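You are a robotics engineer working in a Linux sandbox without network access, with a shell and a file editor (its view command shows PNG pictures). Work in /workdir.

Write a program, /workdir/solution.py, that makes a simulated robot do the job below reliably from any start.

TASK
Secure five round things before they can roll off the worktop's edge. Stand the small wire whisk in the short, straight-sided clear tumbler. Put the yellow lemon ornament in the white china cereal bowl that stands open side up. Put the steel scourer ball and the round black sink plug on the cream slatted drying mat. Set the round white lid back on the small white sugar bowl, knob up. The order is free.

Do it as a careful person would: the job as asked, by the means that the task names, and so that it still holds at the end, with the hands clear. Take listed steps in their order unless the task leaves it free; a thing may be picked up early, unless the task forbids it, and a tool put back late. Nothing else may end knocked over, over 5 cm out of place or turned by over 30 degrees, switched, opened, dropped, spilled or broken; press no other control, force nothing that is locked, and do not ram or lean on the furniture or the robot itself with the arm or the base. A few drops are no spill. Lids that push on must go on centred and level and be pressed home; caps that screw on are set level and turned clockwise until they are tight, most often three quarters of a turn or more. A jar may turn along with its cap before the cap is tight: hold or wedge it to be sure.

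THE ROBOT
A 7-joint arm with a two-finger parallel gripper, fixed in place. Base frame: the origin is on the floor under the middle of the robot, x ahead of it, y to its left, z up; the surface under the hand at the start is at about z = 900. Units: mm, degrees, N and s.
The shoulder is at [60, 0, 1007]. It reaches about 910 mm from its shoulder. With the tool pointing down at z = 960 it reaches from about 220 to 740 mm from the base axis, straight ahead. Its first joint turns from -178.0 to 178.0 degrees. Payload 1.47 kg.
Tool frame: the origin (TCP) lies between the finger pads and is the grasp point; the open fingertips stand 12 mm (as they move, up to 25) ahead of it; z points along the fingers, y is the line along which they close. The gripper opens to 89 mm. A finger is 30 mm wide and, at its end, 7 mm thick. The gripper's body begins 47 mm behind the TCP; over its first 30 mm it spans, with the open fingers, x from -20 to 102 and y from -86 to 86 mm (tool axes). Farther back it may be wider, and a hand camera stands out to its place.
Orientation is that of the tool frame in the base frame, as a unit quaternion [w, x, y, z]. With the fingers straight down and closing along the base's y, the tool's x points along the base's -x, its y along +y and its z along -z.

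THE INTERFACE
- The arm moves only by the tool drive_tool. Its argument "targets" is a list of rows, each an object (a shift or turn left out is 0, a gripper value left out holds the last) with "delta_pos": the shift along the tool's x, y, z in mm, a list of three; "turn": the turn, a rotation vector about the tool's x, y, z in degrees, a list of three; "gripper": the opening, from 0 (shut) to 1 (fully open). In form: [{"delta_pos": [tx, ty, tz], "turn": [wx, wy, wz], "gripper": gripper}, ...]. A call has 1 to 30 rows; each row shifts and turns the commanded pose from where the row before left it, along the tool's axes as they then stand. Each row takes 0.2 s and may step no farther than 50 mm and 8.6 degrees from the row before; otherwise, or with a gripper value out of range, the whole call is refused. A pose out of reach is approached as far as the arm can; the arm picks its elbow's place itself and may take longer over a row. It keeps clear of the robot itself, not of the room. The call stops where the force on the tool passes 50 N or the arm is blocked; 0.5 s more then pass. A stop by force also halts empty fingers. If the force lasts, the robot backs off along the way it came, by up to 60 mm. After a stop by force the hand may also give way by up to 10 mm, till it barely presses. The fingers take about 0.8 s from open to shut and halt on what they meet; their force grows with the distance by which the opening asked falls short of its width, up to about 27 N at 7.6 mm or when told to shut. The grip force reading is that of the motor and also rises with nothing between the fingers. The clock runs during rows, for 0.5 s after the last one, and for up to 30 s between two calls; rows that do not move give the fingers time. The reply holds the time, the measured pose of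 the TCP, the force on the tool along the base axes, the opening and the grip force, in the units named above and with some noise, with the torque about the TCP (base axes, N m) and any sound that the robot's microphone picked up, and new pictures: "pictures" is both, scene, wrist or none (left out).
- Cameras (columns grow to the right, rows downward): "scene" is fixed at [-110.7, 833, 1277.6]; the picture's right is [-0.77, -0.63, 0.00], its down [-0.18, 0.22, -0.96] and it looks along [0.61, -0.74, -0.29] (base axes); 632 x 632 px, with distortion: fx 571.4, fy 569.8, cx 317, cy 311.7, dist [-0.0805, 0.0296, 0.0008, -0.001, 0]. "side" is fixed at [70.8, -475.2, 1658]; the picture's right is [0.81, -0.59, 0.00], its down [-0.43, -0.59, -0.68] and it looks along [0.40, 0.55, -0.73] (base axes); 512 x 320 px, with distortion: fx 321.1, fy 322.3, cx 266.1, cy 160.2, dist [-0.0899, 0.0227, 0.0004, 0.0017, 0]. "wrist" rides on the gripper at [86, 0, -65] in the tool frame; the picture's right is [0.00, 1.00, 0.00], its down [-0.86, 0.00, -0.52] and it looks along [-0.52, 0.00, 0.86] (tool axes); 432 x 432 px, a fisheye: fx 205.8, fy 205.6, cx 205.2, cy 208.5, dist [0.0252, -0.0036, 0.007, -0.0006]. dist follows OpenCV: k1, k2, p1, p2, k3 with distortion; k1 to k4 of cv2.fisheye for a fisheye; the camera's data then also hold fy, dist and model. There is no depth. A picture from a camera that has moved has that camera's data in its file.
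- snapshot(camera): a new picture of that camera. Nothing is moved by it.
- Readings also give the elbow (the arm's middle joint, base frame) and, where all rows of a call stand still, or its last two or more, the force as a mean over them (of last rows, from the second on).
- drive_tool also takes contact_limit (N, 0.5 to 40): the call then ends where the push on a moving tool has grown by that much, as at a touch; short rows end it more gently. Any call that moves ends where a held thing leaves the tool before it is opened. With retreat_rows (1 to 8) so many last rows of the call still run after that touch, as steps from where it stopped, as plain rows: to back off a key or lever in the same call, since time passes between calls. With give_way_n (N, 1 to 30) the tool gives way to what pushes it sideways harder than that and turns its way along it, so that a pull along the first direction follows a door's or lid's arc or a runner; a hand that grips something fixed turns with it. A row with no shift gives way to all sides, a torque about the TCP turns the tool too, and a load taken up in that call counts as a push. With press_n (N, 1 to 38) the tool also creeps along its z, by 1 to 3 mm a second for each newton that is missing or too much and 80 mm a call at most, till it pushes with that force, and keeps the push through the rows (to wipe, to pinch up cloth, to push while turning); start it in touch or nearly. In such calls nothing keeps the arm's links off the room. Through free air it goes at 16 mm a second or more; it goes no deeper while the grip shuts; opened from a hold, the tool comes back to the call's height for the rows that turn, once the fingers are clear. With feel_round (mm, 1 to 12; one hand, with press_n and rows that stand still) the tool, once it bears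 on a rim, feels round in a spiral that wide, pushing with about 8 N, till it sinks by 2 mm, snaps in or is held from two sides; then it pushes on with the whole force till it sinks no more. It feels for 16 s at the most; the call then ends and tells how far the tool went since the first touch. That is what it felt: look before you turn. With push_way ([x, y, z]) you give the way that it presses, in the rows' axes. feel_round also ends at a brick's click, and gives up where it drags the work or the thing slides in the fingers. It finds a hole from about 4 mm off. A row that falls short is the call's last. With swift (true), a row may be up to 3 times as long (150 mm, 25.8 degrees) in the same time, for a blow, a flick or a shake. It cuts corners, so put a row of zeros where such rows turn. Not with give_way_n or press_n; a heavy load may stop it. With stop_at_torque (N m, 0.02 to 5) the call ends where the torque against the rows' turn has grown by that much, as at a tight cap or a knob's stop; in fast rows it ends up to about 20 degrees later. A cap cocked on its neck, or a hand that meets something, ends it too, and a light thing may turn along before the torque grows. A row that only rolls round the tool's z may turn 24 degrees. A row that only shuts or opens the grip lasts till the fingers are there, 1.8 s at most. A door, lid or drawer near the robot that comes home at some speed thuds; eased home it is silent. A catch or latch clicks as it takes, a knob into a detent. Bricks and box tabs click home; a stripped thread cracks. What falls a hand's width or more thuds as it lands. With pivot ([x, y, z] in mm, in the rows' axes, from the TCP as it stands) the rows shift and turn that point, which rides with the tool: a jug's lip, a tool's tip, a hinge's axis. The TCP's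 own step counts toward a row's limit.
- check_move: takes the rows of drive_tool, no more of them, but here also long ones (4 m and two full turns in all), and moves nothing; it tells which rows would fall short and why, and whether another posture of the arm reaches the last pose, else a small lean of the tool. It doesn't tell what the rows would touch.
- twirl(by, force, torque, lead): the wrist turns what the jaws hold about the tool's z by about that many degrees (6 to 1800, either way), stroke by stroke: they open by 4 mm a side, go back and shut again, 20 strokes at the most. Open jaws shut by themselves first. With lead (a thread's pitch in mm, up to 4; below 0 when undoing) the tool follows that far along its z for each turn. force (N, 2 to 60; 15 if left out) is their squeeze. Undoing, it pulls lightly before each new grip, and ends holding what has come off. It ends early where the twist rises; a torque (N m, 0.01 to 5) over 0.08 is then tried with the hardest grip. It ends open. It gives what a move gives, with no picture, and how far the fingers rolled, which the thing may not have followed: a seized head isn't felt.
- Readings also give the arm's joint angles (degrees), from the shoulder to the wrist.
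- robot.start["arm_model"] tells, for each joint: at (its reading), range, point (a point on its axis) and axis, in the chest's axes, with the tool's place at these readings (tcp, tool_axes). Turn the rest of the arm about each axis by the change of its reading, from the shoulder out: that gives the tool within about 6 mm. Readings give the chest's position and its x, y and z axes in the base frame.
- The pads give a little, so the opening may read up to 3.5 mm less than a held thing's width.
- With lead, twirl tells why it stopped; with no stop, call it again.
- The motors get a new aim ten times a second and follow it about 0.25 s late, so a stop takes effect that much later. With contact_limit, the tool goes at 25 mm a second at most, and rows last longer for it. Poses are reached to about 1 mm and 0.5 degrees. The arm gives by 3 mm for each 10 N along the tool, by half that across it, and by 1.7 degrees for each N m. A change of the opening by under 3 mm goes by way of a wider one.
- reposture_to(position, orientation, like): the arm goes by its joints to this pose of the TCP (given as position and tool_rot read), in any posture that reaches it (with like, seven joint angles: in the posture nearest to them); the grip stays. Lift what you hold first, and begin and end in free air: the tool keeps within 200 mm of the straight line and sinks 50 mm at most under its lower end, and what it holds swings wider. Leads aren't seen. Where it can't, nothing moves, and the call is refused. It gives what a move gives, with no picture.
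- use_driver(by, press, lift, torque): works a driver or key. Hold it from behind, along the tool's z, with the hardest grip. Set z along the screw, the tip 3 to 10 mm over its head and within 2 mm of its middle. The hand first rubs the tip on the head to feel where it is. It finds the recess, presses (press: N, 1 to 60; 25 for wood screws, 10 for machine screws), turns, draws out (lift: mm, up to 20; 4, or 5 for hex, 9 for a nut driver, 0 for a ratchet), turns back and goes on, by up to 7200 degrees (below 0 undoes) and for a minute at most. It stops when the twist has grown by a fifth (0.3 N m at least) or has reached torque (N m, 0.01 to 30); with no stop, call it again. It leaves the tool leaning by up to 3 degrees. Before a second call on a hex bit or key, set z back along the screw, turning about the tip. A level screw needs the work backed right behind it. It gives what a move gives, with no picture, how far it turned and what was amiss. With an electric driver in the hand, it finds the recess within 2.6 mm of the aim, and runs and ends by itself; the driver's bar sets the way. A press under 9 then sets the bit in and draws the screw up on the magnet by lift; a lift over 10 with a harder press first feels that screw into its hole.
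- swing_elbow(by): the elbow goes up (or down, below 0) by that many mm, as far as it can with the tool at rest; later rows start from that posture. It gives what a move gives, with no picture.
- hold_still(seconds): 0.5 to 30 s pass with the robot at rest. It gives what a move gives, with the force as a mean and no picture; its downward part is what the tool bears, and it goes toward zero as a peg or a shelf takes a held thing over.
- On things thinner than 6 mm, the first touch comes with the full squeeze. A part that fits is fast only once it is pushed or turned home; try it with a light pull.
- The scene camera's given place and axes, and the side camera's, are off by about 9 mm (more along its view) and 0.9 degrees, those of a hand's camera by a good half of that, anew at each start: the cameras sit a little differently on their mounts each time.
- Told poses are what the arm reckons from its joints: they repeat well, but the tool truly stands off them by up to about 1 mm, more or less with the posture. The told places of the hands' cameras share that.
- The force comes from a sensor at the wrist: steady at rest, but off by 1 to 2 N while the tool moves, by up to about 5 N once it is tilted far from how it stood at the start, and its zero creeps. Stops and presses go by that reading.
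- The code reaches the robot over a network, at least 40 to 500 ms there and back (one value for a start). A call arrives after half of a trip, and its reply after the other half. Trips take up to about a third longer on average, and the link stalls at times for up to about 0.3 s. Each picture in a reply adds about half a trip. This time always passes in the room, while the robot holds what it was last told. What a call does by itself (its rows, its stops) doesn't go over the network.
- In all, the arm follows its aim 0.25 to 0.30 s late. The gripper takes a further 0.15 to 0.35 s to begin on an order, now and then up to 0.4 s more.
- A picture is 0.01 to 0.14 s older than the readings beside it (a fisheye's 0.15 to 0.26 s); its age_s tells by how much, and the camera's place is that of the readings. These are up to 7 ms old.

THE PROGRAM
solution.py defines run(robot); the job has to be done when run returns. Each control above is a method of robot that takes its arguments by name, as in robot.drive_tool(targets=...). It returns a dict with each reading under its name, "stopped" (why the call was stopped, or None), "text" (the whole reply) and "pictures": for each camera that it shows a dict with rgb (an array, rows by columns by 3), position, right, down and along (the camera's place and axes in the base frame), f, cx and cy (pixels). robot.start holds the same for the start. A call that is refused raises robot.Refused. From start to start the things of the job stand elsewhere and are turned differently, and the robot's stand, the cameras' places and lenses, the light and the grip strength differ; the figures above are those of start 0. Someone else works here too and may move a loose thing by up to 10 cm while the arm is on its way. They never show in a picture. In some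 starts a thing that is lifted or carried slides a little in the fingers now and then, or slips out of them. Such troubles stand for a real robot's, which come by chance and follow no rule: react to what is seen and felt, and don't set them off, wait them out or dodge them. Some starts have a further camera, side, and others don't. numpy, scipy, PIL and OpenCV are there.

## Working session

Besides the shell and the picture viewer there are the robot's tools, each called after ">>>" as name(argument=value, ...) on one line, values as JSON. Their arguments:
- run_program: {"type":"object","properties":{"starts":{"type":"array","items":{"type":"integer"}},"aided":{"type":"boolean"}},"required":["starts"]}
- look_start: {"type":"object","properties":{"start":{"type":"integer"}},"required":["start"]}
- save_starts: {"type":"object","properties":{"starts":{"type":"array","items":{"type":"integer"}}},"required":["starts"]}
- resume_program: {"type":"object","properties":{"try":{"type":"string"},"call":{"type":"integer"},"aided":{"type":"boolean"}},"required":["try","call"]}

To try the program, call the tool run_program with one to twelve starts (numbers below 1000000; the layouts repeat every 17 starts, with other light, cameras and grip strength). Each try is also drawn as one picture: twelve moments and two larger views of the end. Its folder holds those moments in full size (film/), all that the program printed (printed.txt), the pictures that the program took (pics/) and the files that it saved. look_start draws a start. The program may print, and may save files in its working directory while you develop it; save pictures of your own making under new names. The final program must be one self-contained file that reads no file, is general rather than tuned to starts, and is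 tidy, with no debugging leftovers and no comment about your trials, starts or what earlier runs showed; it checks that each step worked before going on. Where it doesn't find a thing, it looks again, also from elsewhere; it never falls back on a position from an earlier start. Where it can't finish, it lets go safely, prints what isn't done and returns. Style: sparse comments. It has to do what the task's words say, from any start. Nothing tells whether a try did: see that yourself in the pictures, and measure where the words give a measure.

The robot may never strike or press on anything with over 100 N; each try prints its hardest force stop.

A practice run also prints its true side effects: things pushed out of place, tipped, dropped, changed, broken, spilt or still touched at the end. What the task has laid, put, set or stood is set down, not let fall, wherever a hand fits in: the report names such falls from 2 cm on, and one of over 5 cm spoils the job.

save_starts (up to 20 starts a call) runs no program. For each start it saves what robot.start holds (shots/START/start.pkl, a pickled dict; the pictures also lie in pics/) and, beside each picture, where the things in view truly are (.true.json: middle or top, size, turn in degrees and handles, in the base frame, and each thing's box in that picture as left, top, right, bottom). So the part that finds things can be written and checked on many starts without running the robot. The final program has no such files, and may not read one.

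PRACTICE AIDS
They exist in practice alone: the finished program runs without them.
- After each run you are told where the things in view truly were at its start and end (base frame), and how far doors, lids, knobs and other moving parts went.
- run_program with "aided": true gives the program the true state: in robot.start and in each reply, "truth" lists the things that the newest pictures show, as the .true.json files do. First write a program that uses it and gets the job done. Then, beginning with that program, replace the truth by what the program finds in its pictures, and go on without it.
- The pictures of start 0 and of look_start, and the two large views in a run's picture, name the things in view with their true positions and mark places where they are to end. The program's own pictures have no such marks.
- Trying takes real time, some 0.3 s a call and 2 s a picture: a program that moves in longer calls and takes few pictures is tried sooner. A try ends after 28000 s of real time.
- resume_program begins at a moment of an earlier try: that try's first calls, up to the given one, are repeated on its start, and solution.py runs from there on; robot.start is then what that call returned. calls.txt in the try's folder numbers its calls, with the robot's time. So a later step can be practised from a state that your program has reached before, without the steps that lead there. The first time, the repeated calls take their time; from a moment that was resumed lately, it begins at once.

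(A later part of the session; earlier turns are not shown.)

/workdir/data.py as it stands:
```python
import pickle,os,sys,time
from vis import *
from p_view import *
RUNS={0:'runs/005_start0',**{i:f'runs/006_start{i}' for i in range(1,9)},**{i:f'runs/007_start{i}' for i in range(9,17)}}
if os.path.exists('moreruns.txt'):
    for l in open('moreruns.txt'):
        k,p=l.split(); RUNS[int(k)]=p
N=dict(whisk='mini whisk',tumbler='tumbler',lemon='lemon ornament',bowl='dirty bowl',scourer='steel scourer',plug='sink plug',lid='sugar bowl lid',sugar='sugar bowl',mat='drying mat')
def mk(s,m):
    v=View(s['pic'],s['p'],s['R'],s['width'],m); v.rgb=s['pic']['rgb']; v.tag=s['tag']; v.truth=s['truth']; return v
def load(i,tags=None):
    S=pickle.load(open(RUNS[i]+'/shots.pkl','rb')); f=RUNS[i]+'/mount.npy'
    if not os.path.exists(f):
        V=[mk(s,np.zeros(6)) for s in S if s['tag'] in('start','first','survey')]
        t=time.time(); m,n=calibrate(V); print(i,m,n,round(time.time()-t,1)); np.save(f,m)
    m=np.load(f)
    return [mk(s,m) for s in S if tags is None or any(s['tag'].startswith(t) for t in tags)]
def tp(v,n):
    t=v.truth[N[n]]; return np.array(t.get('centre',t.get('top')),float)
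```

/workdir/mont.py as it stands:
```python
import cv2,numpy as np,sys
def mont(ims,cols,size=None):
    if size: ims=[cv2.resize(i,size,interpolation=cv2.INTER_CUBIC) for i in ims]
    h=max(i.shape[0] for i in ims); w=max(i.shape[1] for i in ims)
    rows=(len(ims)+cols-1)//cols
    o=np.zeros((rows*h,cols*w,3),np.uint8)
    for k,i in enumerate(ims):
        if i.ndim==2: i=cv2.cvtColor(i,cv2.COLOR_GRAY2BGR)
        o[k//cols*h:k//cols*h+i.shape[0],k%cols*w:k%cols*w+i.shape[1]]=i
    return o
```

```bash
cd /workdir && sed -n 1,420p dev/2_act.py
```

```text
# ---------------------------------------------------------------- arm

def tool(yaw, lean=0.0):
    """Fingers down with the camera on the side yaw, then leant so that they point toward that side."""
    return Rot.from_euler('ZY', [yaw, -lean], degrees=True).as_matrix() @ np.diag([1.0, -1, -1])


def yaw_and_tilt(p, R):
    """Splits an orientation into a yaw, counted on from the arm's azimuth, and a tilt off the vertical."""
    axis = np.cross(-UP, R[:, 2])
    size = np.linalg.norm(axis)
    tilt = axis / max(size, 1e-9) * np.arctan2(size, -R[2, 2])
    return azimuth(p) + wrap(bearing(Rot.from_rotvec(-tilt).apply(R[:, 0])) - azimuth(p)), tilt


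def between(p0, R0, p1, R1, step):
    """Poses along a straight line, at most step mm and 8 degrees apart, that keep the wrist off its stops."""
    (yaw0, tilt0), (yaw1, tilt1) = yaw_and_tilt(p0, R0), yaw_and_tilt(p1, R1)
    turn = abs(yaw1 - yaw0) + np.degrees(np.linalg.norm(tilt1 - tilt0))
    n = int(max(np.linalg.norm(p1 - p0) / step, turn / 8)) + 1
    return [(p0 + (p1 - p0) * k,
             Rot.from_rotvec(tilt0 + (tilt1 - tilt0) * k).as_matrix() @ tool(yaw0 + (yaw1 - yaw0) * k))
            for k in np.linspace(0, 1, n + 1)]


def stretch(p, R):
    """How far the upper arm and the forearm have to reach for a pose."""
    d = p - 247 * R[:, 2] - SHOULDER
    along = d @ R[:, 2]
    return np.hypot(along, np.sqrt(max(d @ d - along ** 2, 0)) - 76)


def pulled_in(p, R):
    """The place p, drawn toward the shoulder if the arm would not reach it."""
    while stretch(p, R) > FULL_REACH and apart(p, SHOULDER) > 300:
        p = p - 3 * heading(azimuth(p))
    return p


def hand_points(width):
    """Points on the fingers, the camera and the wrist, in the tool frame."""
    w, t = width / 2, fingertip(width)
    finger = [(w, t), (w + 7, t), (w + 12, t - 20), (w + 22, t - 42), (w + 42, -47), (w + 42, -77), (w / 2, -47)]
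    points = [(x, side * y, z) for y, z in finger for side in (-1, 1) for x in (-17, 0, 17)]
    points += [(x, y, z) for x in (45, 70, 104) for y in (-25, 0, 25) for z in (-47, -85)]
    wrist = [52 * heading(np.arange(0, 360, 45.0)) + z * UP for z in (-80, -120, -160, -210, -260)]
    return np.vstack([points, *wrist])


def clearance(points, posts):
    """The least distance from points to upright posts (x, y, radius, top); below 0 if they meet."""
    posts = posts[apart(posts, points.mean(0)) < 330]
    side = apart(points[:, None], posts) - posts[:, 2]
    over = points[:, None, 2] - posts[:, 3]
    return np.where((side > 0) & (over > 0), np.hypot(side, over), np.maximum(side, over)).min(initial=99.0)


class Arm:
    """Keeps the commanded pose (p, R) beside the measured one (at, axes)."""

    def __init__(self, robot):
        self.robot, self.mount = robot, np.zeros(6)
        self.read(robot.start)
        self.p, self.R = self.at, self.axes

    def read(self, reply):
        w, x, y, z = reply['tool_rot']
        self.at, self.axes = np.array(reply['position'], float), Rot.from_quat([x, y, z, w]).as_matrix()
        self.reply, self.width = reply, reply['width']
        note_reply(self)  #dev
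        return reply.get('stopped')

    def view(self, load=None):
        keep_shot(self, load)  #dev
        return View(self.reply['pictures']['wrist'], self.at, self.axes, self.width, self.mount, load)

    def look(self, load=None):
        self.read(self.robot.drive_tool(targets=[{}], pictures='wrist'))
        return self.view(load)

    def move(self, p, R=None, step=42.0, **options):
        """Goes straight to a pose; tells whether it got there without a stop."""
        R = self.R if R is None else R
        poses = between(self.p, self.R, p, R, step)
        poses[1:-1] = [(pulled_in(q, S), S) for q, S in poses[1:-1]]
        rows = []
        for (pa, Ra), (pb, Rb) in zip(poses, poses[1:]):
            parts = int(np.linalg.norm(pb - pa) / 49) + 1
            rows += [{'delta_pos': (Ra.T @ (pb - pa) / parts).tolist()} for _ in range(parts)]
            rows[-1]['turn'] = Rot.from_matrix(Ra.T @ Rb).as_rotvec(degrees=True).tolist()
        stopped = any(self.read(self.robot.drive_tool(targets=rows[i:i + 30], **options))
                      for i in range(0, len(rows), 30))
        miss = np.linalg.norm(self.at - p)
        trace_move(self, p, R)  #dev
        share = 1.0 if stopped or miss > 4 else 0.3
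        self.p = p + share * (self.at - p)
        self.R = R @ Rot.from_rotvec(share * Rot.from_matrix(R.T @ self.axes).as_rotvec()).as_matrix()
        return not stopped and miss < 12

    def rise_to(self, z, step=25.0):
        return z < self.p[2] + 1 or self.move(pulled_in(at_height(self.p, z), self.R), step=step)

    def grip(self, width):
        self.read(self.robot.drive_tool(targets=[{'gripper': min(1.0, width / OPEN)}]))
        trace(' grip', round(width), self.width, self.reply['grasp_force'], self.reply['stopped'] or '')  #dev

    def wait(self, seconds):
        self.read(self.robot.hold_still(seconds=seconds))

    def twisted(self):
        return abs(self.reply['joint angles'][0] - azimuth(self.p)) > 65

    def unfold(self):
        """Takes the posture with the elbow up and the camera on the far side of the hand."""
        self.rise_to(1230)
        yaw = azimuth(self.p)
        p, R = at_height(SHOULDER, 1250) + 380 * heading(yaw), tool(yaw, 15)
        x, y, z, w = Rot.from_matrix(R).as_quat()
        try:
            self.read(self.robot.reposture_to(position=p.tolist(), orientation=[w, x, y, z],
                                              like=[yaw, 0, 0, 80, 0, 60, 0]))
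            self.p, self.R = self.at, self.axes
        except self.robot.Refused:
            self.move(p, R)

    def feel_home(self):
        """Presses down lightly and circles until the held thing sinks in."""
        self.read(self.robot.drive_tool(targets=[{}] * 3, press_n=5, feel_round=5,
                                        push_way=(self.R.T @ -UP).tolist()))
        trace(' feel', self.reply['stopped'])  #dev
        self.p, self.R = self.at, self.axes


# ---------------------------------------------------------------- what is where

class Scene:
    RES = 2.0

    def __init__(self, views):
        self.overview = views
        self.yaw, self.edge = front_edge(views)
        self.grid = square((self.edge + 320) * heading(self.yaw), (380, 950), self.RES, TOP, self.yaw)
        self.where, self.secured = {}, set()
        self.whisk_yaw = 0.0
        self.mat = np.zeros(self.grid.shape[:2], bool)
        self.posts, self.spots = np.zeros((0, 4)), []

    def map_fixtures(self, views):
        """Finds the mat, two free spots on it and the things to keep clear of."""
        coarse = self.grid[::4, ::4]
        tops = coloured_tops(views, coarse)
        self.posts = np.c_[coarse[tops > 0][:, :2], np.full((tops > 0).sum(), 5.0), TOP + tops[tops > 0]]
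        found = find_mat(views, self.grid, self.RES)
        if found is None:
            return
        self.mat, taken = found
        clutter = coarse[taken[::4, ::4]]
        self.posts = np.vstack([self.posts, np.c_[clutter[:, :2], np.full((len(clutter), 2), [10.0, TOP + 160])]])
        inset = ndimage.distance_transform_edt(self.mat)[::3, ::3] * self.RES
        spots, inset = self.grid[::3, ::3][inset >= 44] + MAT_HEIGHT * UP, inset[inset >= 44]
        room = np.minimum(inset + 30, (apart(spots[:, None], self.posts) - self.posts[:, 2]).min(1, initial=200))
        pairs = (np.minimum(room[:, None], room) + 0.1 * room[:, None]) * (apart(spots[:, None], spots) >= 88)
        if pairs.size and pairs.max() > 0:
            self.spots = list(spots[list(np.unravel_index(pairs.argmax(), pairs.shape))])

    def on_mat(self, points):
        d = (points - self.grid[0, 0]) / self.RES
        cells = [np.atleast_1d(d @ heading(self.yaw + turn)) for turn in (90, 0)]
        return ndimage.map_coordinates(self.mat, cells, order=0).reshape(np.shape(points)[:-1])

    def workable(self, points):
        return (points @ heading(self.yaw) > self.edge - 10) & (apart(points, [0, 0]) < 950)

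    def settle(self, points, kind):
        """The points, put at the height at which the thing's foot would rest there."""
        z = TOP + MAT_HEIGHT * self.on_mat(points)
        if BOWL in self.where and kind is not BOWL:
            z = np.where(apart(points, self.where[BOWL]) < 62, TOP + BOWL_FLOOR, z)
        if SUGAR in self.where and kind is LID:
            z = np.where(apart(points, self.where[SUGAR]) < 50, TOP + LID_SEAT, z)
        return np.concatenate([points[..., :2], np.asarray(z)[..., None]], -1)

    def locate(self, kind, views, reach=None, strict=1.0):
        """The foot of a round thing within reach of its last place (or anywhere), if the views show it."""
        last = self.where.get(kind)
        points = self.grid if reach is None else square(last, reach + kind.radius, self.RES, TOP)
        score = ring_map(views, kind, self.settle(points, kind) + kind.level * UP, self.RES) * self.workable(points)
        for other, place in self.where.items():
            if other is kind:
                score *= np.where(apart(points, place) < 12, 1.5, 1.0)
            elif other in ROUND and CONTAINER.get(kind) is not other and CONTAINER.get(other) is not kind:
                score *= np.where(apart(points, place) < 20, 0.6, 1.0)
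        rough, best = peak(score, points)
        trace('  locate', kind.name, round(best, 2), rough[:2].round(), '' if last is None else apart(rough, last).round(1), truth_gap(kind, rough)) if best >= kind.sure and reach is None or best < kind.sure else None  #dev
        if best < strict * kind.sure:
            return None
        points = square(rough, kind.radius + 12, 1, self.settle(rough, kind)[2] + kind.level)
        place, _ = peak(ring_map(views, kind, points, 1) * (apart(points, rough) < 6), points)
        return place - kind.level * UP

    def spot(self, kind, views, reach=None, strict=1.0):
        place = self.locate(kind, views, reach, strict)
        if place is not None:
            trace('  spot', kind.name, place.round(1), truth_gap(kind, place))  #dev
            self.where[kind] = place
        return place is not None

    def notice_moves(self, view, but):
        """Follows the things that should be in plain view and stand somewhere else now."""
        for kind in ROUND:
            covered = kind is SUGAR and LID in self.where and apart(self.where[LID], self.where.get(SUGAR, 0 * UP)) < 50
            if kind in but or kind in self.secured or kind not in self.where or covered:
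                continue
            if view.shows(self.where[kind] + kind.level * UP, kind.radius):
                place = self.locate(kind, [view], 110)
                if place is not None and apart(place, self.where[kind]) > 15:
                    trace('  BYSTANDER MOVED', kind.name, self.where[kind].round(), place.round(), truth_gap(kind, place))  #dev
                    self.where[kind] = place

    def details(self, views, centre, reach, res):
        """A grid around a place, and the fine detail on it in these views and in the overview."""
        points = square(centre, reach + 170, res, TOP + WHISK.level, self.yaw)
        points = points + MAT_HEIGHT * self.on_mat(points)[..., None] * UP
        return points, detail_map(views, points), detail_map(self.overview, points)

    def whisk_places(self, views, only_new=False):
        """The likeliest places of the whisk on the whole worktop."""
        centre = (self.edge + 250) * heading(self.yaw)
        points, now, before = self.details(views, centre, 760, self.RES)
        detail = np.maximum(now - before, 0) if only_new else without_long_lines(now, before, self.RES)
        weight = 1 - 0.6 * ramp(points @ heading(self.yaw) - self.edge, 320, 420)
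        found = whisk_candidates(detail, points, weight * self.workable(points) * (apart(points, centre) < 760))
        trace('  candidates', only_new, [(round(score, 2), truth_gap(WHISK, place)) for place, _, score in found])  #dev
        return [place for place, _, score in found if score > 0.03]

    def spot_whisk(self, view, near):
        points, now, before = self.details([view], near, 130, 1.5)
        new = np.maximum(now - np.maximum(before - np.median(before[before > 0]), 0), 0)
        weight = np.select([apart(points, near) < 30, apart(points, near) < 130], [1.0, 0.75]) * self.workable(points)
        found = [whisk_candidates(detail, points, weight)[0] for detail in (without_long_lines(now, before, 1.5), new)]
        centre, yaw, score = max(found, key=lambda candidate: candidate[2])
        centre, yaw, fit = align_whisk(view, self.settle(centre, WHISK) + WHISK.level * UP, yaw)
        trace('  whisk', round(score, 2), round(fit, 2), centre.round(1), yaw, truth_gap(WHISK, centre))  #dev
        if score < 0.7 * WHISK.sure or fit < WHISK.sure or not fills_outline(view, centre, yaw):
            return False
        self.where[WHISK], self.whisk_yaw = centre - WHISK.level * UP, yaw
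        self.secured.discard(WHISK)
        return True

    def obstacles(self, *but):
        posts = [(*self.where[k][:2], k.radius, self.where[k][2] + k.height)
                 for k in ROUND if k in self.where and k not in but]
        if WHISK in self.secured:
            posts.append((*self.where[TUMBLER][:2], 85, TOP + 175))
        return np.vstack([self.posts, *posts])

    def target(self, kind):
        """Where a round thing's foot is to go."""
        if kind in CONTAINER:
            return self.where[CONTAINER[kind]] + (LID_SEAT if kind is LID else BOWL_FLOOR) * UP
        others = [self.where[k] for k in ROUND if k in self.where and k is not kind]
        return max(self.spots, key=lambda spot: min([80] + [apart(spot, other) for other in others]))

    def in_place(self, kind):
        if kind in CONTAINER:
            return apart(self.where[kind], self.where[CONTAINER[kind]]) < (8 if kind is LID else 40)
        return self.on_mat(self.where[kind] + 28 * heading(np.arange(0, 360, 30.0))).all()


# ---------------------------------------------------------------- the job

class Job:
    def __init__(self, robot):
        self.arm = Arm(robot)
        self.scene = None
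        self.later_views = []
        self.leads = self.whisk_leads()
        self.shunned = []
        # the held thing; its foot (the whisk's middle) and outline in the tool frame; how and where it was gripped
        self.held = self.hold = self.load = self.lean = self.origin = None

    # ------------------------------------------------------------ moving

    def holding(self):
        return self.arm.width > 0.6 * GRIPS[self.held].width and self.arm.reply['grasp_force'] > 4

    def check_hold(self):
        if self.held and not self.holding():
            raise Setback('the %s slipped out' % self.held.name)

    def expect(self, arrived):
        self.check_hold()
        if not arrived:
            raise Setback('the hand was stopped on its way')

    def go(self, p, R=None, **options):
        self.expect(self.arm.move(p, R, **options))

    def lower(self, p, R=None):
        self.go(p, R, step=15, contact_limit=7)

    def rise(self, by, step=25.0):
        self.expect(self.arm.rise_to(self.arm.p[2] + by, step))

    def touch(self, p, force, step=2.0):
        """Moves slowly toward p; tells whether something was met."""
        met = not self.arm.move(p, step=step, contact_limit=force)
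        self.check_hold()
        return met

    def body(self, width):
        return np.vstack([hand_points(width)] + ([] if self.load is None else [self.load]))

    def travel(self, p, R):
        """Goes to hover at a pose, passing, and if need be ending, as much higher as keeps everything clear."""
        arm, body, posts = self.arm, self.body(self.arm.width), self.scene.obstacles(self.held)

        def lowest(z, path):
            while z < SURVEY_HEIGHT and any(
                    clearance(points, posts) < 15 or points[:, 2].min() < TOP + 25
                    for points in (pulled_in(at_height(q, z), S) + body @ S.T for q, S in path)):
                z += 10
            return z

        end = lowest(p[2], [(p, R)])
        z = lowest(max(end, min(arm.p[2], SURVEY_HEIGHT)), between(arm.p, arm.R, p, R, 20))
        self.rise(z - arm.p[2])
        self.go(pulled_in(at_height(p, z), R), R, step=35 if self.held else 42)
        if z > end + 1:
            self.lower(pulled_in(at_height(p, end), R), R)

    def check_room(self, p, R, width):
        if stretch(p, R) > FULL_REACH + 15:
            raise Setback('it is out of reach')
        if clearance(p + hand_points(width) @ R.T, self.scene.obstacles(*ROUND)) < -10:
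            raise Setback('there is no room for the hand')

    def awkwardness(self, p, R, body, posts, headroom):
        far = max(stretch(p, R), stretch(p + headroom * UP, R))
        return 3 * max(0, far - EASY_REACH) + 2 * max(0, 25 - clearance(p + body @ R.T, posts))

    # ------------------------------------------------------------ looking

    def look(self, *but):
        view = self.arm.look(None if self.held is WHISK else self.load)
        self.check_hold()
        self.scene.notice_moves(view, (self.held, *but))
        return view

    def look_from(self, p, R):
        self.arm.rise_to(SURVEY_HEIGHT)
        self.arm.move(p + (90 if self.held is WHISK else 0) * UP, R)
        view = self.arm.look(None if self.held is WHISK else self.load)
        self.check_hold()
        return view

    def sweep(self, yaw, stations):
        return [self.look_from(at_height(SHOULDER, SURVEY_HEIGHT) + distance * heading(yaw + turn),
                               tool(yaw + turn, lean)) for turn, distance, lean in stations]

    def overlook(self, place, height, side=0.0):
        """A picture from about overhead of a place."""
        yaw = azimuth(place)
        for back, lean in ((60, 15), (60, 25), (70, 35), (120, 35), (180, 35), (250, 35)):
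            p, R = at_height(place, height) - back * heading(yaw) + side * heading(yaw + 90), tool(yaw, lean)
            if stretch(p, R) < EASY_REACH:
                break
        p = p + max(0, 260 - apart(p, SHOULDER)) * heading(yaw)
        self.travel(p, R)
        return self.arm.look(None if self.held is WHISK else self.load)

    def survey(self):
        start = self.arm.view()
        self.arm.unfold()
        self.arm.grip(OPEN)
        views = [self.arm.look()]
        yaw, _ = front_edge([start] + views)
        views += self.sweep(yaw, SWEEP)
        self.arm.mount = calibrate([start] + views)
        scene = self.scene = Scene(views)
        for second_look in (False, True):
            if second_look:
                views += self.sweep(scene.yaw, WIDE_SWEEP)
            scene.map_fixtures(views)
            found = [scene.spot(kind, views) for kind in ROUND[::-1]]
            if all(found) and scene.spots:
                break
        trace('survey', scene.yaw, scene.edge, np.round(scene.spots), len(scene.posts))  #dev

    def search(self, kind):
        """Looks for a round thing around its last place, then all over the worktop."""
        scene, faint = self.scene, None
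        trace('SEARCH', kind.name)  #dev
        for stations in (None, SWEEP, WIDE_SWEEP):
            if stations:
                scene.where.pop(kind, None)
                scene.spot(kind, self.sweep(scene.yaw, stations), strict=0.5)
            if kind in scene.where:
                views = [self.overlook(scene.where[kind], 1130, side) for side in (-50, 50)]
                if scene.spot(kind, views, 200):
                    return
                if not stations:
                    faint = scene.locate(kind, views, 200, strict=0.7)
        scene.where.pop(kind, None)
        if faint is None:
            raise Missing('the %s was not found' % kind.name)
        scene.where[kind] = faint

    def confirm(self, kind, reach=120):
        """Looks at a round thing from where the hand is; tells how far it is from where it was thought to be."""
        last = self.scene.where[kind]
        if not self.scene.spot(kind, [self.look(kind)], reach):
            self.search(kind)
            return np.inf
        return apart(last, self.scene.where[kind])

    def whisk_leads(self, let_go=None):
        """Places to look for the whisk: where it should be, what is new since the overview, then anywhere."""
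```

```bash
cd /workdir && sed -n '421,$p' dev/2_act.py; cat dev/3_dev.py; cat build.py
```

```text
        scene = self.scene
        known = scene.whisk_places(scene.overview + self.later_views) if let_go is None else [let_go]
        yield from known[:2]
        again = [self.look_from(view.tcp, view.tool_axes) for view in scene.overview]
        yield from scene.whisk_places(again, only_new=True)[:3]
        yield from known
        yield from scene.whisk_places(again + self.sweep(scene.yaw, WIDE_SWEEP))

    def search_whisk(self):
        self.scene.where.pop(WHISK, None)
        trace('SEARCH whisk')  #dev
        for place in self.leads:
            if any(self.scene.spot_whisk(self.overlook(place, 1050, side), place) for side in (0, 70)):
                return
        raise Missing('the whisk was not found')

    # ------------------------------------------------------------ round things

    def foot_in_hand(self, kind, lean):
        """Where the foot of a thing is in the tool frame once it is gripped at a lean."""
        grip = GRIPS[kind]
        return np.array([-0.2 * lean, 0, fingertip(grip.width) - grip.depth]) - grip.height * (tool(0, lean).T @ UP)

    def posture(self, kind, foot, lean, width, but, shunned=()):
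        """The cost and orientation of the least awkward hand that has a thing's foot at a place."""
        body, posts = hand_points(width), self.scene.obstacles(*but)
        options = []
        for roll in range(-120, 121, 15):
            yaw = azimuth(foot) + roll
            R = tool(yaw, lean)
            cost = self.awkwardness(foot - R @ self.foot_in_hand(kind, lean), R, body, posts, 110)
            cost += 60 * sum(abs(wrap(2 * (yaw - bad))) < 70 for bad in shunned)
            options.append((cost + 0.05 * abs(roll) + 0.3 * lean, R))
        return min(options, key=lambda option: option[0])

    def line_up(self, kind):
        """Brings the open fingers just over a round thing; returns the hand's lean."""
        scene, grip = self.scene, GRIPS[kind]
        but, doubted = (kind, CONTAINER.get(kind)), np.zeros(3)
        for _ in range(5):
            foot = scene.where[kind]
            under = [k for k in (BOWL, SUGAR) if k in scene.where and apart(scene.where[k], foot) < k.radius]
            plans = {lean: self.posture(kind, foot, lean, grip.opening, (kind, *under), self.shunned)
                     for lean in (0, 8, 16, 24, 32)}
            lean = min(plans, key=lambda n: plans[n][0] + self.posture(kind, scene.target(kind), n, grip.width, but)[0])
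            R, hold = plans[lean][1], self.foot_in_hand(kind, lean)
            trace(' plan', lean, round(wrap(bearing(R[:, 0]) - azimuth(foot))), round(plans[lean][0]))  #dev
            self.travel(foot - R @ hold + 120 * UP, R)
            if self.confirm(kind) > 10:
                continue
            foot = scene.where[kind]
            self.check_room(foot - R @ hold, R, grip.opening)
            self.arm.grip(grip.opening)
            self.lower(foot - R @ hold + 55 * UP, R)
            # down here the hand shades the thing: a faint match will do, and two looks from above outvote none
            close = scene.locate(kind, [self.look(kind)], 120, strict=0.6)
            trace('  close', None if close is None else (close.round(1), truth_gap(kind, close)))  #dev
            if close is not None and apart(close, foot) < (14 if kind is SCOURER else 6):
                if kind in (PLUG, LID):
                    scene.where[kind] = (foot + close) / 2
                return lean
            if apart(doubted, foot) < 5:
                return lean
            doubted = foot
            self.rise(65)
            self.arm.grip(OPEN)
        raise Setback('the %s does not stay put' % kind.name)

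    def pick(self, kind):
        arm, grip, lean = self.arm, GRIPS[kind], self.line_up(kind)
        foot, R = self.scene.where[kind], arm.R
        p = foot - R @ self.foot_in_hand(kind, lean)
        self.lower(p + 40 * UP)
        if self.touch(p, 5, step=6):
            if arm.at[2] > p[2] + (12 if self.shunned else 3):
                self.shunned.append(bearing(R[:, 0]))
                raise Setback('the fingers met something on the way to the %s' % kind.name)
            arm.move(arm.p + 1.5 * UP)
        arm.grip(grip.squeeze)
        self.hold = (arm.axes.T @ (foot - arm.at)) * [1, 0, 1]
        rim = kind.radius * heading(np.arange(0, 360, 30.0))
        shape = np.vstack([rim, rim + (kind.height if grip.opening == OPEN else 12) * UP])
        self.take(kind, self.hold + shape @ R, lean)

    def take(self, kind, load, lean):
        """Checks the grip and lifts."""
        arm, width = self.arm, GRIPS[kind].width
        if abs(arm.width - width) > 0.2 * width + 1.5 or arm.reply['grasp_force'] < 4:
            arm.grip(GRIPS[kind].opening)
            self.shunned.append(bearing(arm.R[:, 0]))
            raise Setback('the fingers missed the %s' % kind.name)
        self.held, self.load, self.lean = kind, load, lean
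        self.origin = arm.at, arm.axes
        self.rise(25, step=8)
        show_truth(self, kind)  #dev

    def rest_height(self):
        return (self.arm.at + self.arm.axes @ self.hold)[2]

    def place(self, kind):
        arm, scene, container = self.arm, self.scene, CONTAINER.get(kind)
        rise = (85 if kind is LEMON else 30) * UP
        for _ in range(4):
            _, R = self.posture(kind, scene.target(kind), self.lean, arm.width, (kind, container))
            if container is None:
                break
            short = container.radius + kind.radius + 6
            self.travel(scene.target(kind) - R @ self.hold + rise - short * heading(bearing(R[:, 0])), R)
            if self.confirm(container) < 10:
                break
        else:
            raise Setback('the %s does not stay put' % container.name)
        target = scene.target(kind)
        p = target - R @ self.hold
        trace(' place roll', round(wrap(bearing(R[:, 0]) - azimuth(target))))  #dev
        self.travel(p + rise, R)
        met = self.touch(p + 14 * UP, 4, step=6) or self.touch(p - (10 if kind is LID else 20) * UP, 3)
        trace(' rest', round(self.rest_height() - target[2], 1))  #dev
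        show_truth(self, kind)  #dev
        if kind is LID and 2.5 < self.rest_height() - target[2] < 14:
            arm.feel_home()
            trace(' rest', round(self.rest_height() - target[2], 1))  #dev
            self.check_hold()
        if not met or self.rest_height() - target[2] > 11:
            raise Setback('the %s did not come to rest where it should' % kind.name)
        self.release(84 if kind is SCOURER else arm.width + 14)
        if kind is LID and not self.lid_is_home():
            raise Setback('the lid sits high')
        self.rise(70)
        arm.grip(OPEN)

    def release(self, opening):
        scene = self.scene
        place = scene.where[self.held] = scene.settle(self.arm.at + self.arm.axes @ self.hold, self.held)
        if self.held is WHISK:
            del scene.where[WHISK]
            self.leads = self.whisk_leads(place)
            if TUMBLER in scene.where and apart(place, scene.where[TUMBLER]) < 90:
                scene.secured.add(WHISK)
        self.held = self.load = None
        self.arm.grip(opening)

    def lid_is_home(self):
        """Feels for the top of the knob with shut fingers, which also presses the lid down."""
        arm, way = self.arm, self.arm.R[:, 2]
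        knob = self.scene.where[LID] + GRIPS[LID].height * UP
        p = knob - (fingertip(0) + 6 * abs(way[2]) + 8 * np.hypot(*way[:2])) * way
        self.go(arm.p - 28 * way, step=15)
        arm.grip(0)
        self.go(p - 12 * way)
        met = self.touch(p + 6 * way, 2.5, step=1.5)
        excess = (arm.at - p) @ way / way[2]
        trace(' knob', met, round(excess, 1))  #dev
        show_truth(self, LID)  #dev
        self.go(p - 15 * way)
        return met and excess < 2.3

    # ------------------------------------------------------------ whisk

    def whisk_in_hand(self, lean):
        """The whisk's direction and the middle of its balloon in the tool frame, gripped by a fingertip's corner."""
        R = tool(0, lean)
        axis = R.T @ [0.999, 0, 0.05]
        return axis, np.array([-15, 0, fingertip(5)]) + 3 * (R.T @ UP) + 120 * axis

    def whisk_stand(self, lean):
        """The cost and pose of the least awkward hand that has the whisk upright in the tumbler."""
        tumbler, (_, balloon) = self.scene.where[TUMBLER], self.whisk_in_hand(lean)
        body, posts = hand_points(30), self.scene.obstacles(TUMBLER)
        options = []
        for roll in range(-165, 166, 15):
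            yaw = azimuth(tumbler) + roll
            R = tool(yaw, lean - 65)
            p = tumbler + 14 * heading(yaw) + (TUMBLER_FLOOR + 10) * UP - R @ balloon
            if abs(wrap(yaw - azimuth(p))) < 168:
                options.append((self.awkwardness(p, R, body, posts, 110) + 0.05 * abs(roll), p, R))
        return min(options, key=lambda option: option[0])

    def whisk_grasp(self, lean, opening):
        """The cost and pose of the hand with its fingertips on the ground on both sides of the handle."""
        scene = self.scene
        handle = scene.settle(scene.where[WHISK] - 42 * heading(scene.whisk_yaw), WHISK) + UP
        R = tool(azimuth(handle) + np.clip(wrap(scene.whisk_yaw - azimuth(handle)), -165, 165), lean)
        p = handle - R @ [-15, 0, fingertip(5)]
        return self.awkwardness(p, R, hand_points(opening), scene.obstacles(), 60), p, R

    def pick_whisk(self):
        arm, scene = self.arm, self.scene
        opening = (26, 12, 16)[len(self.shunned) % 3]
        for _ in range(5):
            centre, yaw = scene.where[WHISK], scene.whisk_yaw
            lean = min((35, 25, 45), key=lambda n: self.whisk_grasp(n, opening)[0] + self.whisk_stand(n)[0]
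                       + abs(n - 35))
            _, p, R = self.whisk_grasp(lean, opening)
            self.travel(p + 110 * UP - 10 * heading(yaw), tool(bearing(R[:, 0]), lean - 20))
            if not scene.spot_whisk(self.look(), centre):
                if not scene.spot_whisk(self.overlook(centre, 1080), centre):
                    self.search_whisk()
            elif apart(centre, scene.where[WHISK]) < 15 and abs(wrap(yaw - scene.whisk_yaw)) < 10:
                centre, yaw = scene.where[WHISK], scene.whisk_yaw
                _, p, R = self.whisk_grasp(lean, opening)
                self.check_room(p, R, opening)
                arm.grip(opening)
                self.lower(p + 25 * UP, R)
                seen, _, fit = align_whisk(self.look(), centre + WHISK.level * UP, yaw)
                trace(' whisk pre', lean, round(fit, 2), (seen - centre).round(1))  #dev
                if fit > 0.7 * WHISK.sure and abs((seen - centre) @ heading(yaw + 90)) < 4:
                    break
                self.rise(85)
                arm.grip(OPEN)
        else:
            del scene.where[WHISK]
            raise Setback('the whisk is not to be seen clearly')
        met = self.touch(p - 8 * UP, 2.5)
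        if arm.at[2] > p[2] + min(4 + 5 * len(self.shunned), 15):
            self.shunned.append(bearing(R[:, 0]))
            raise Setback('the fingers did not get down beside the whisk')
        trace(' floor', round(arm.at[2] - p[2], 1))  #dev
        arm.move((arm.p if met else p) + 0.7 * UP)
        arm.grip(0)
        axis, balloon = self.whisk_in_hand(lean)
        self.hold = balloon - 78 * axis
        self.take(WHISK, np.array([balloon - s * axis for s in range(-18, 170, 15)]), lean)

    def place_whisk(self):
        arm = self.arm
        for _ in range(4):
            _, p, R = self.whisk_stand(self.lean)
            trace(' stand roll', round(wrap(bearing(R[:, 0]) - azimuth(p))))  #dev
            self.travel(p + 110 * UP, R)
            last = self.scene.where[TUMBLER]
            if self.confirm(TUMBLER) < 10:
                break
        else:
            raise Setback('the tumbler does not stay put')
        p = p + self.scene.where[TUMBLER] - last
        self.lower(p + 100 * UP, R)
        met = self.touch(p + 16 * UP, 2.5, step=6) or self.touch(p - 14 * UP, 1.5)
        trace(' rest', round(arm.at[2] - p[2], 1))  #dev
        show_truth(self, WHISK)  #dev
        if not met or not -6 < arm.at[2] - p[2] < 18:
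            self.go(p + 110 * UP, R, step=15)
            raise Setback('the whisk did not reach the bottom of the tumbler')
        self.release(30)
        self.go(arm.p - 60 * arm.R[:, 2], step=15)
        self.rise(1150 - arm.p[2])
        arm.grip(OPEN)

    # ------------------------------------------------------------ the whole job

    def is_secured(self, kind):
        """Looks whether a thing is where it belongs."""
        scene = self.scene
        if kind is WHISK:
            for height, side in ((1110, 35), (1140, 80)):
                views = [self.overlook(scene.where[TUMBLER], height, y) for y in (-side, side)]
                scene.spot(TUMBLER, views, 110)
                trace(' leaning', round(leaning_whisk(views, scene.where[TUMBLER]), 2))  #dev
                if leaning_whisk(views, scene.where[TUMBLER]) > 0.16:
                    return True
            return False
        view = self.overlook(scene.where[kind], scene.where[kind][2] + 170)
        self.later_views.append(view)
        for thing in (BOWL, LEMON) if kind is LEMON else (kind,):
            if not scene.spot(thing, [view], 110):
                self.search(thing)
        return scene.in_place(kind)

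    def recover(self):
        """Gets the hand back into free air and forgets a thing that has slipped out."""
        arm = self.arm
        if self.held and not self.holding():
            arm.wait(1.5)
            self.release(max(arm.width, GRIPS[self.held].opening))
        arm.rise_to(min(arm.p[2] + (40 if self.held else 90), SURVEY_HEIGHT))
        if not self.held:
            arm.grip(OPEN)

    def put_back(self):
        """Sets the held thing down where it came from."""
        p, R = self.origin
        try:
            self.travel(p + 40 * UP, R)
        except Setback:
            self.recover()
        if self.held:
            self.arm.move(at_height(self.arm.p, p[2] - 10), step=2, contact_limit=3)
            self.release(GRIPS[self.held].opening)
            self.recover()

    def carry_over(self, kind):
        if kind is WHISK and WHISK in self.scene.secured and self.is_secured(WHISK):
            return
        for needed in (CONTAINER.get(kind), kind):
            if needed is WHISK and needed not in self.scene.where:
                self.search_whisk()
            elif needed and needed not in self.scene.where:
                self.search(needed)
        if self.arm.twisted() and not self.held:
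            trace('UNFOLD', self.arm.reply['joint angles'])  #dev
            self.arm.unfold()
        if kind is WHISK:
            if not self.held:
                self.pick_whisk()
            self.place_whisk()
        else:
            if not self.held:
                self.pick(kind)
            self.place(kind)

    def secure(self, kind, placed=False):
        """Brings one thing to its place, unless it is seen there; returns why not, if it fails."""
        scene, self.shunned = self.scene, []
        why = 'no free spot on the mat was found'
        for attempt in range(8 if scene.spots or kind in CONTAINER else 0):
            trace('==', kind.name, self.arm.reply['time_s'])  #dev
            try:
                if not placed or kind not in scene.where:
                    self.carry_over(kind)
                    placed = True
                placed = self.is_secured(kind)
                if placed:
                    scene.secured.add(kind)
                    return None
                raise Setback('the %s did not stay in its place' % kind.name)
            except Setback as setback:
                why = str(setback)
                trace('SETBACK', why, loud=True)  #dev
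                self.recover()
                if self.held and attempt % 2:
                    self.put_back()
            except Missing as missing:
                why = str(missing)
                break
        if self.held:
            self.put_back()
        return why

    def run(self):
        """Returns what is left undone, with the reasons."""
        self.survey()
        scene, things = self.scene, (SCOURER, PLUG, LEMON, LID, WHISK)
        undone = {kind: self.secure(kind) for kind in things}
        views = self.sweep(scene.yaw, SWEEP[1::2])
        for kind in things[:-1]:
            if not undone[kind] and not (scene.spot(kind, views, 110) and scene.in_place(kind)):
                trace('RECHECK', kind.name, loud=True)  #dev
                undone[kind] = self.secure(kind, placed=True)
        return {kind: why for kind, why in undone.items() if why}


def run(robot):
    job = Job(robot)
    try:
        for kind, why in job.run().items():
            print('Not done: the %s is not secured, as %s.' % (kind.name, why))
    except (Setback, Missing, robot.Refused) as trouble:
        print('Not finished: %s.' % trouble)
        if job.held:
            job.put_back()
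    job.arm.rise_to(SURVEY_HEIGHT)


import pickle, sys, time
np.set_printoptions(suppress=True, precision=2, linewidth=170)
LOG = None
SHOTS, TRUTH = [], {}
NAMES = {WHISK: 'mini whisk', TUMBLER: 'tumbler', LEMON: 'lemon ornament', BOWL: 'dirty bowl', SCOURER: 'steel scourer', PLUG: 'sink plug', LID: 'sugar bowl lid', SUGAR: 'sugar bowl'}
def trace(*a, loud=False):
    if LOG: print(*a, file=LOG, flush=True)
    if loud: print(*a)
def note_reply(arm):
    for t in arm.reply.get('truth', []) or []: TRUTH[t['name']] = t
    for l in arm.reply.get('text', '').split('\n'):
        if 'sound' in l or 'hear' in l: trace('  SOUND', l)
def keep_shot(arm, load):
    f = sys._getframe(); names = []
    while f: names.append(f.f_code.co_name); f = f.f_back
    tag = '/'.join(n for n in names[::-1] if n in ('survey', 'sweep', 'overlook', 'search', 'search_whisk', 'pick', 'place', 'pick_whisk', 'place_whisk', 'is_secured'))
    trace(' shot', len(SHOTS), tag)
    SHOTS.append(dict(tag=tag, pic=arm.reply['pictures']['wrist'], p=arm.at, R=arm.axes, truth=dict(TRUTH), width=arm.width, mount=arm.mount, load=load))
def truth_gap(kind, p):
    t = TRUTH.get(NAMES[kind])
    return '' if not t else 'off %s' % (p[:2] - t.get('centre', t.get('top'))[:2]).round(1)
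def show_truth(job, kind):
    t = TRUTH.get(NAMES[kind])
    if t: trace('  true', t['centre'], t.get('tilt'), t.get('foot_top_z'))
def trace_move(arm, p, R):
    r = arm.reply
    trace(' go', r['time_s'], p.round(1), 'err', (arm.at - p).round(1), round(np.degrees(Rot.from_matrix(R.T @ arm.axes).magnitude()), 1), 'F', r['ft_force'], 'w', r['width'], r['grasp_force'], 'J', [int(j) for j in r['joint angles']], r['stopped'] or '')
_run = run
def run(robot):
    global LOG
    LOG = open('log.txt', 'w')
    try:
        _run(robot)
    finally:
        trace('cpu', time.process_time())
        pickle.dump(SHOTS, open('shots.pkl', 'wb'))
import sys
src=open('dev/1_see.py').read()+open('dev/2_act.py').read()
final=''.join(l for l in src.splitlines(True) if not l.rstrip().endswith('#dev'))
dev=src+open('dev/3_dev.py').read()
open('dev/sol_dev.py','w').write(dev); open('dev/sol_final.py','w').write(final)
mode=sys.argv[1] if len(sys.argv)>1 else None
if mode: open('solution.py','w').write(final if mode=='final' else dev+(open(sys.argv[2]).read() if len(sys.argv)>2 else ''))
compile(final,'f','exec'); compile(dev,'d','exec'); print(len(final.splitlines()),'lines')
```

```bash
cd /workdir && ls; ls runs | tail -40; cat ev.py; cat st.sh; cat t42.py t43.py
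```

```text
build.py
data.py
dev
dev_bak1
ev.py
lean.pkl
lid.pkl
mont.py
pics
runs
scour.pkl
sh2.py
sheet.py
shots
solution.py
st.sh
start0
t1.py
t10.py
t11.py
t12.py
t13.py
t14.py
t15.py
t16.py
t17.py
t18.py
t19.py
t2.py
t20.py
t21.py
t22.py
t23.py
t3.py
t30.pkl
t30.py
t31.py
t32.py
t33.py
t34.py
t35.py
t36.py
t37.py
t38.py
t39.py
t4.py
t40.py
t41.py
t42.py
t43.py
t44.py
t45.py
t5.py
t6.py
t7.py
t8.py
t9.py
v
vis.py
whisk.pkl
011_start36
012_start40
012_start41
012_start44
012_start45
013_start41
013_start44
013_start46
013_start47
013_start48
013_start49
013_start50
013_start52
014_start47
014_start49
014_start50
014_start53
014_start54
014_start55
015_start40
015_start45
015_start56
015_start57
015_start58
015_start59
016_start60
016_start61
016_start62
016_start63
016_start64
016_start65
016_start66
016_start67
016_start68
016_start69
016_start70
016_start71
017_start71
018_start66
018_start71
import sys,pickle,time; sys.path.insert(0,'dev')
from sol_dev import *
from mont import mont
def loadrun(d):
    S=pickle.load(open(d+'/shots.pkl','rb')); m=S[-1]['mount']; V=[]
    for s in S:
        v=View(s['pic'],s['p'],s['R'],s['width'],m,s.get('load')); v.tag=s['tag']; v.truth=s['truth']; v.rgb=s['pic']['rgb']; V.append(v)
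    return V
def tpos(v,k):
    t=v.truth.get(NAMES[k]); return None if t is None else np.array(t.get('centre',t.get('top')),float)
def crop(v,c,half=70,res=0.7,yaw=0):
    pts=square(c,half,res,c[2],yaw); im,_=v.sample(pts,np.ascontiguousarray(v.rgb[...,::-1])); return im
from data import RUNS
import glob,os
ALL=[RUNS[i] for i in range(17)]+sorted(d for d in glob.glob('runs/0*_start*') if int(d[5:8])>=8 and os.path.exists(d+'/shots.pkl'))
def loadrun(d):
    S=pickle.load(open(d+'/shots.pkl','rb')); V=[]
    if 'mount' in S[-1]: m=S[-1]['mount']
    else:
        f=d+'/mount2.npy'
        if not os.path.exists(f): np.save(f,calibrate([View(s['pic'],s['p'],s['R'],s['width'],np.zeros(6)) for s in S[:10]]))
        m=np.load(f)
    for s in S:
        v=View(s['pic'],s['p'],s['R'],s['width'],m,s.get('load')); v.tag=s['tag']; v.truth=s['truth']; v.rgb=s['pic']['rgb']; V.append(v)
    return V
def tfoot(v,k):
    t=v.truth.get(NAMES[k])
    if t is None: return None
    c=tpos(v,k); c[2]= 900 if k in (BOWL,SUGAR,TUMBLER) else c[2]-17.5 if k is SCOURER else t['foot_top_z'][0]
    return c
#!/bin/bash
for d in "$@"; do echo -n "${d#runs/}: "; grep -E "^(==|SETBACK|SEARCH|UNFOLD|RECHECK| rest| knob| leaning| floor| feel| whisk pre|  whisk|  candidate|  BYSTANDER|  SOUND| stand)|locate .*[0-9] off" $d/log.txt | grep -v "locate.*\]  off\|SEARCH whisk None" | sed -E 's/^  whisk ([0-9.]+ [0-9.]+).*/w \1/; s/np.float64|array//g; s/^  candidates/c/; s/^== (sink )?([a-z]+).*/=\2/; s/^ whisk pre ([0-9]+ [0-9.]+).*/pre \1/; s/^ feel (....).*/feel \1/; s/^ rest/r/; s/^ +//' | cut -c1-70 | head -${N:-40} | tr '\n' '|'; echo; done
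from ev import *
for d in sorted(glob.glob('runs/013*')):
    V=loadrun(d); sc=Scene(V[1:10]); sc.map_fixtures(V[1:10])
    # whisk positions after the drop
    import re
    m=[l for l in open(d+'/log.txt') if 'DROPPED' in l][0]; c=np.array(eval(re.search(r"'centre': (\[.*?\])",m)[1]))
    idx=[i for i,v in enumerate(V) if i>12 and apart(tpos(v,WHISK),c)<4 and v.at[2]<1160 and apart(v.at,c)<120][:5]
    out=[]
    for i in idx:
        v=V[i]; r=[]
        for mode in (0,1,2):
            detail,points=sc.whisk_detail([v],c,130,1.5,mode>0)
            if mode==2:
                now,before=detail_map([v],points),detail_map(sc.overview,points); lev=np.median(before[before>0])
                detail=np.maximum(now-np.maximum(before-lev,0),0).astype(np.float32)
            w=np.select([apart(points,c)<30,apart(points,c)<130],[1,.75])
            ce,yaw,s=whisk_candidates(detail,points,w*(apart(points,[0,0])<950))[0]
            ce,yaw,f=align_whisk(v,sc.settle(ce,WHISK)+6*UP,yaw)
            r.append('%.2f %.2f %d e%d y%d'%(s,f,fills_outline(v,ce,yaw),apart(ce,c),yaw))
        print(d[5:],i,' | '.join(r))
from ev import *
for d in sorted(glob.glob('runs/013*')):
    V=loadrun(d); sc=Scene(V[1:10]); sc.map_fixtures(V[1:10])
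    idx=[i for i,v in enumerate(V) if i>12 and 'sweep' not in v.tag and v.at[2]>1200 and any(np.linalg.norm(v.tcp-o.tcp)<3 for o in V[1:10])][:9]
    if len(idx)<9: continue
    A=[V[i] for i in idx]; c=tpos(A[-1],WHISK)
    centre=(sc.edge+250)*heading(sc.yaw); points,det,new=sc.whisk_details(A,centre,760,2.0)
    w=(1-0.6*ramp(points@heading(sc.yaw)-sc.edge,320,420))*sc.workable(points)*(apart(points,centre)<760)
    full=np.maximum(detail_map(A,points)-detail_map(sc.overview,points),0)
    print(d[5:],[[(round(s,2),int(apart(p,c))) for p,_,s in whisk_candidates(m,points,w)[:3]] for m in (new,full)])
```

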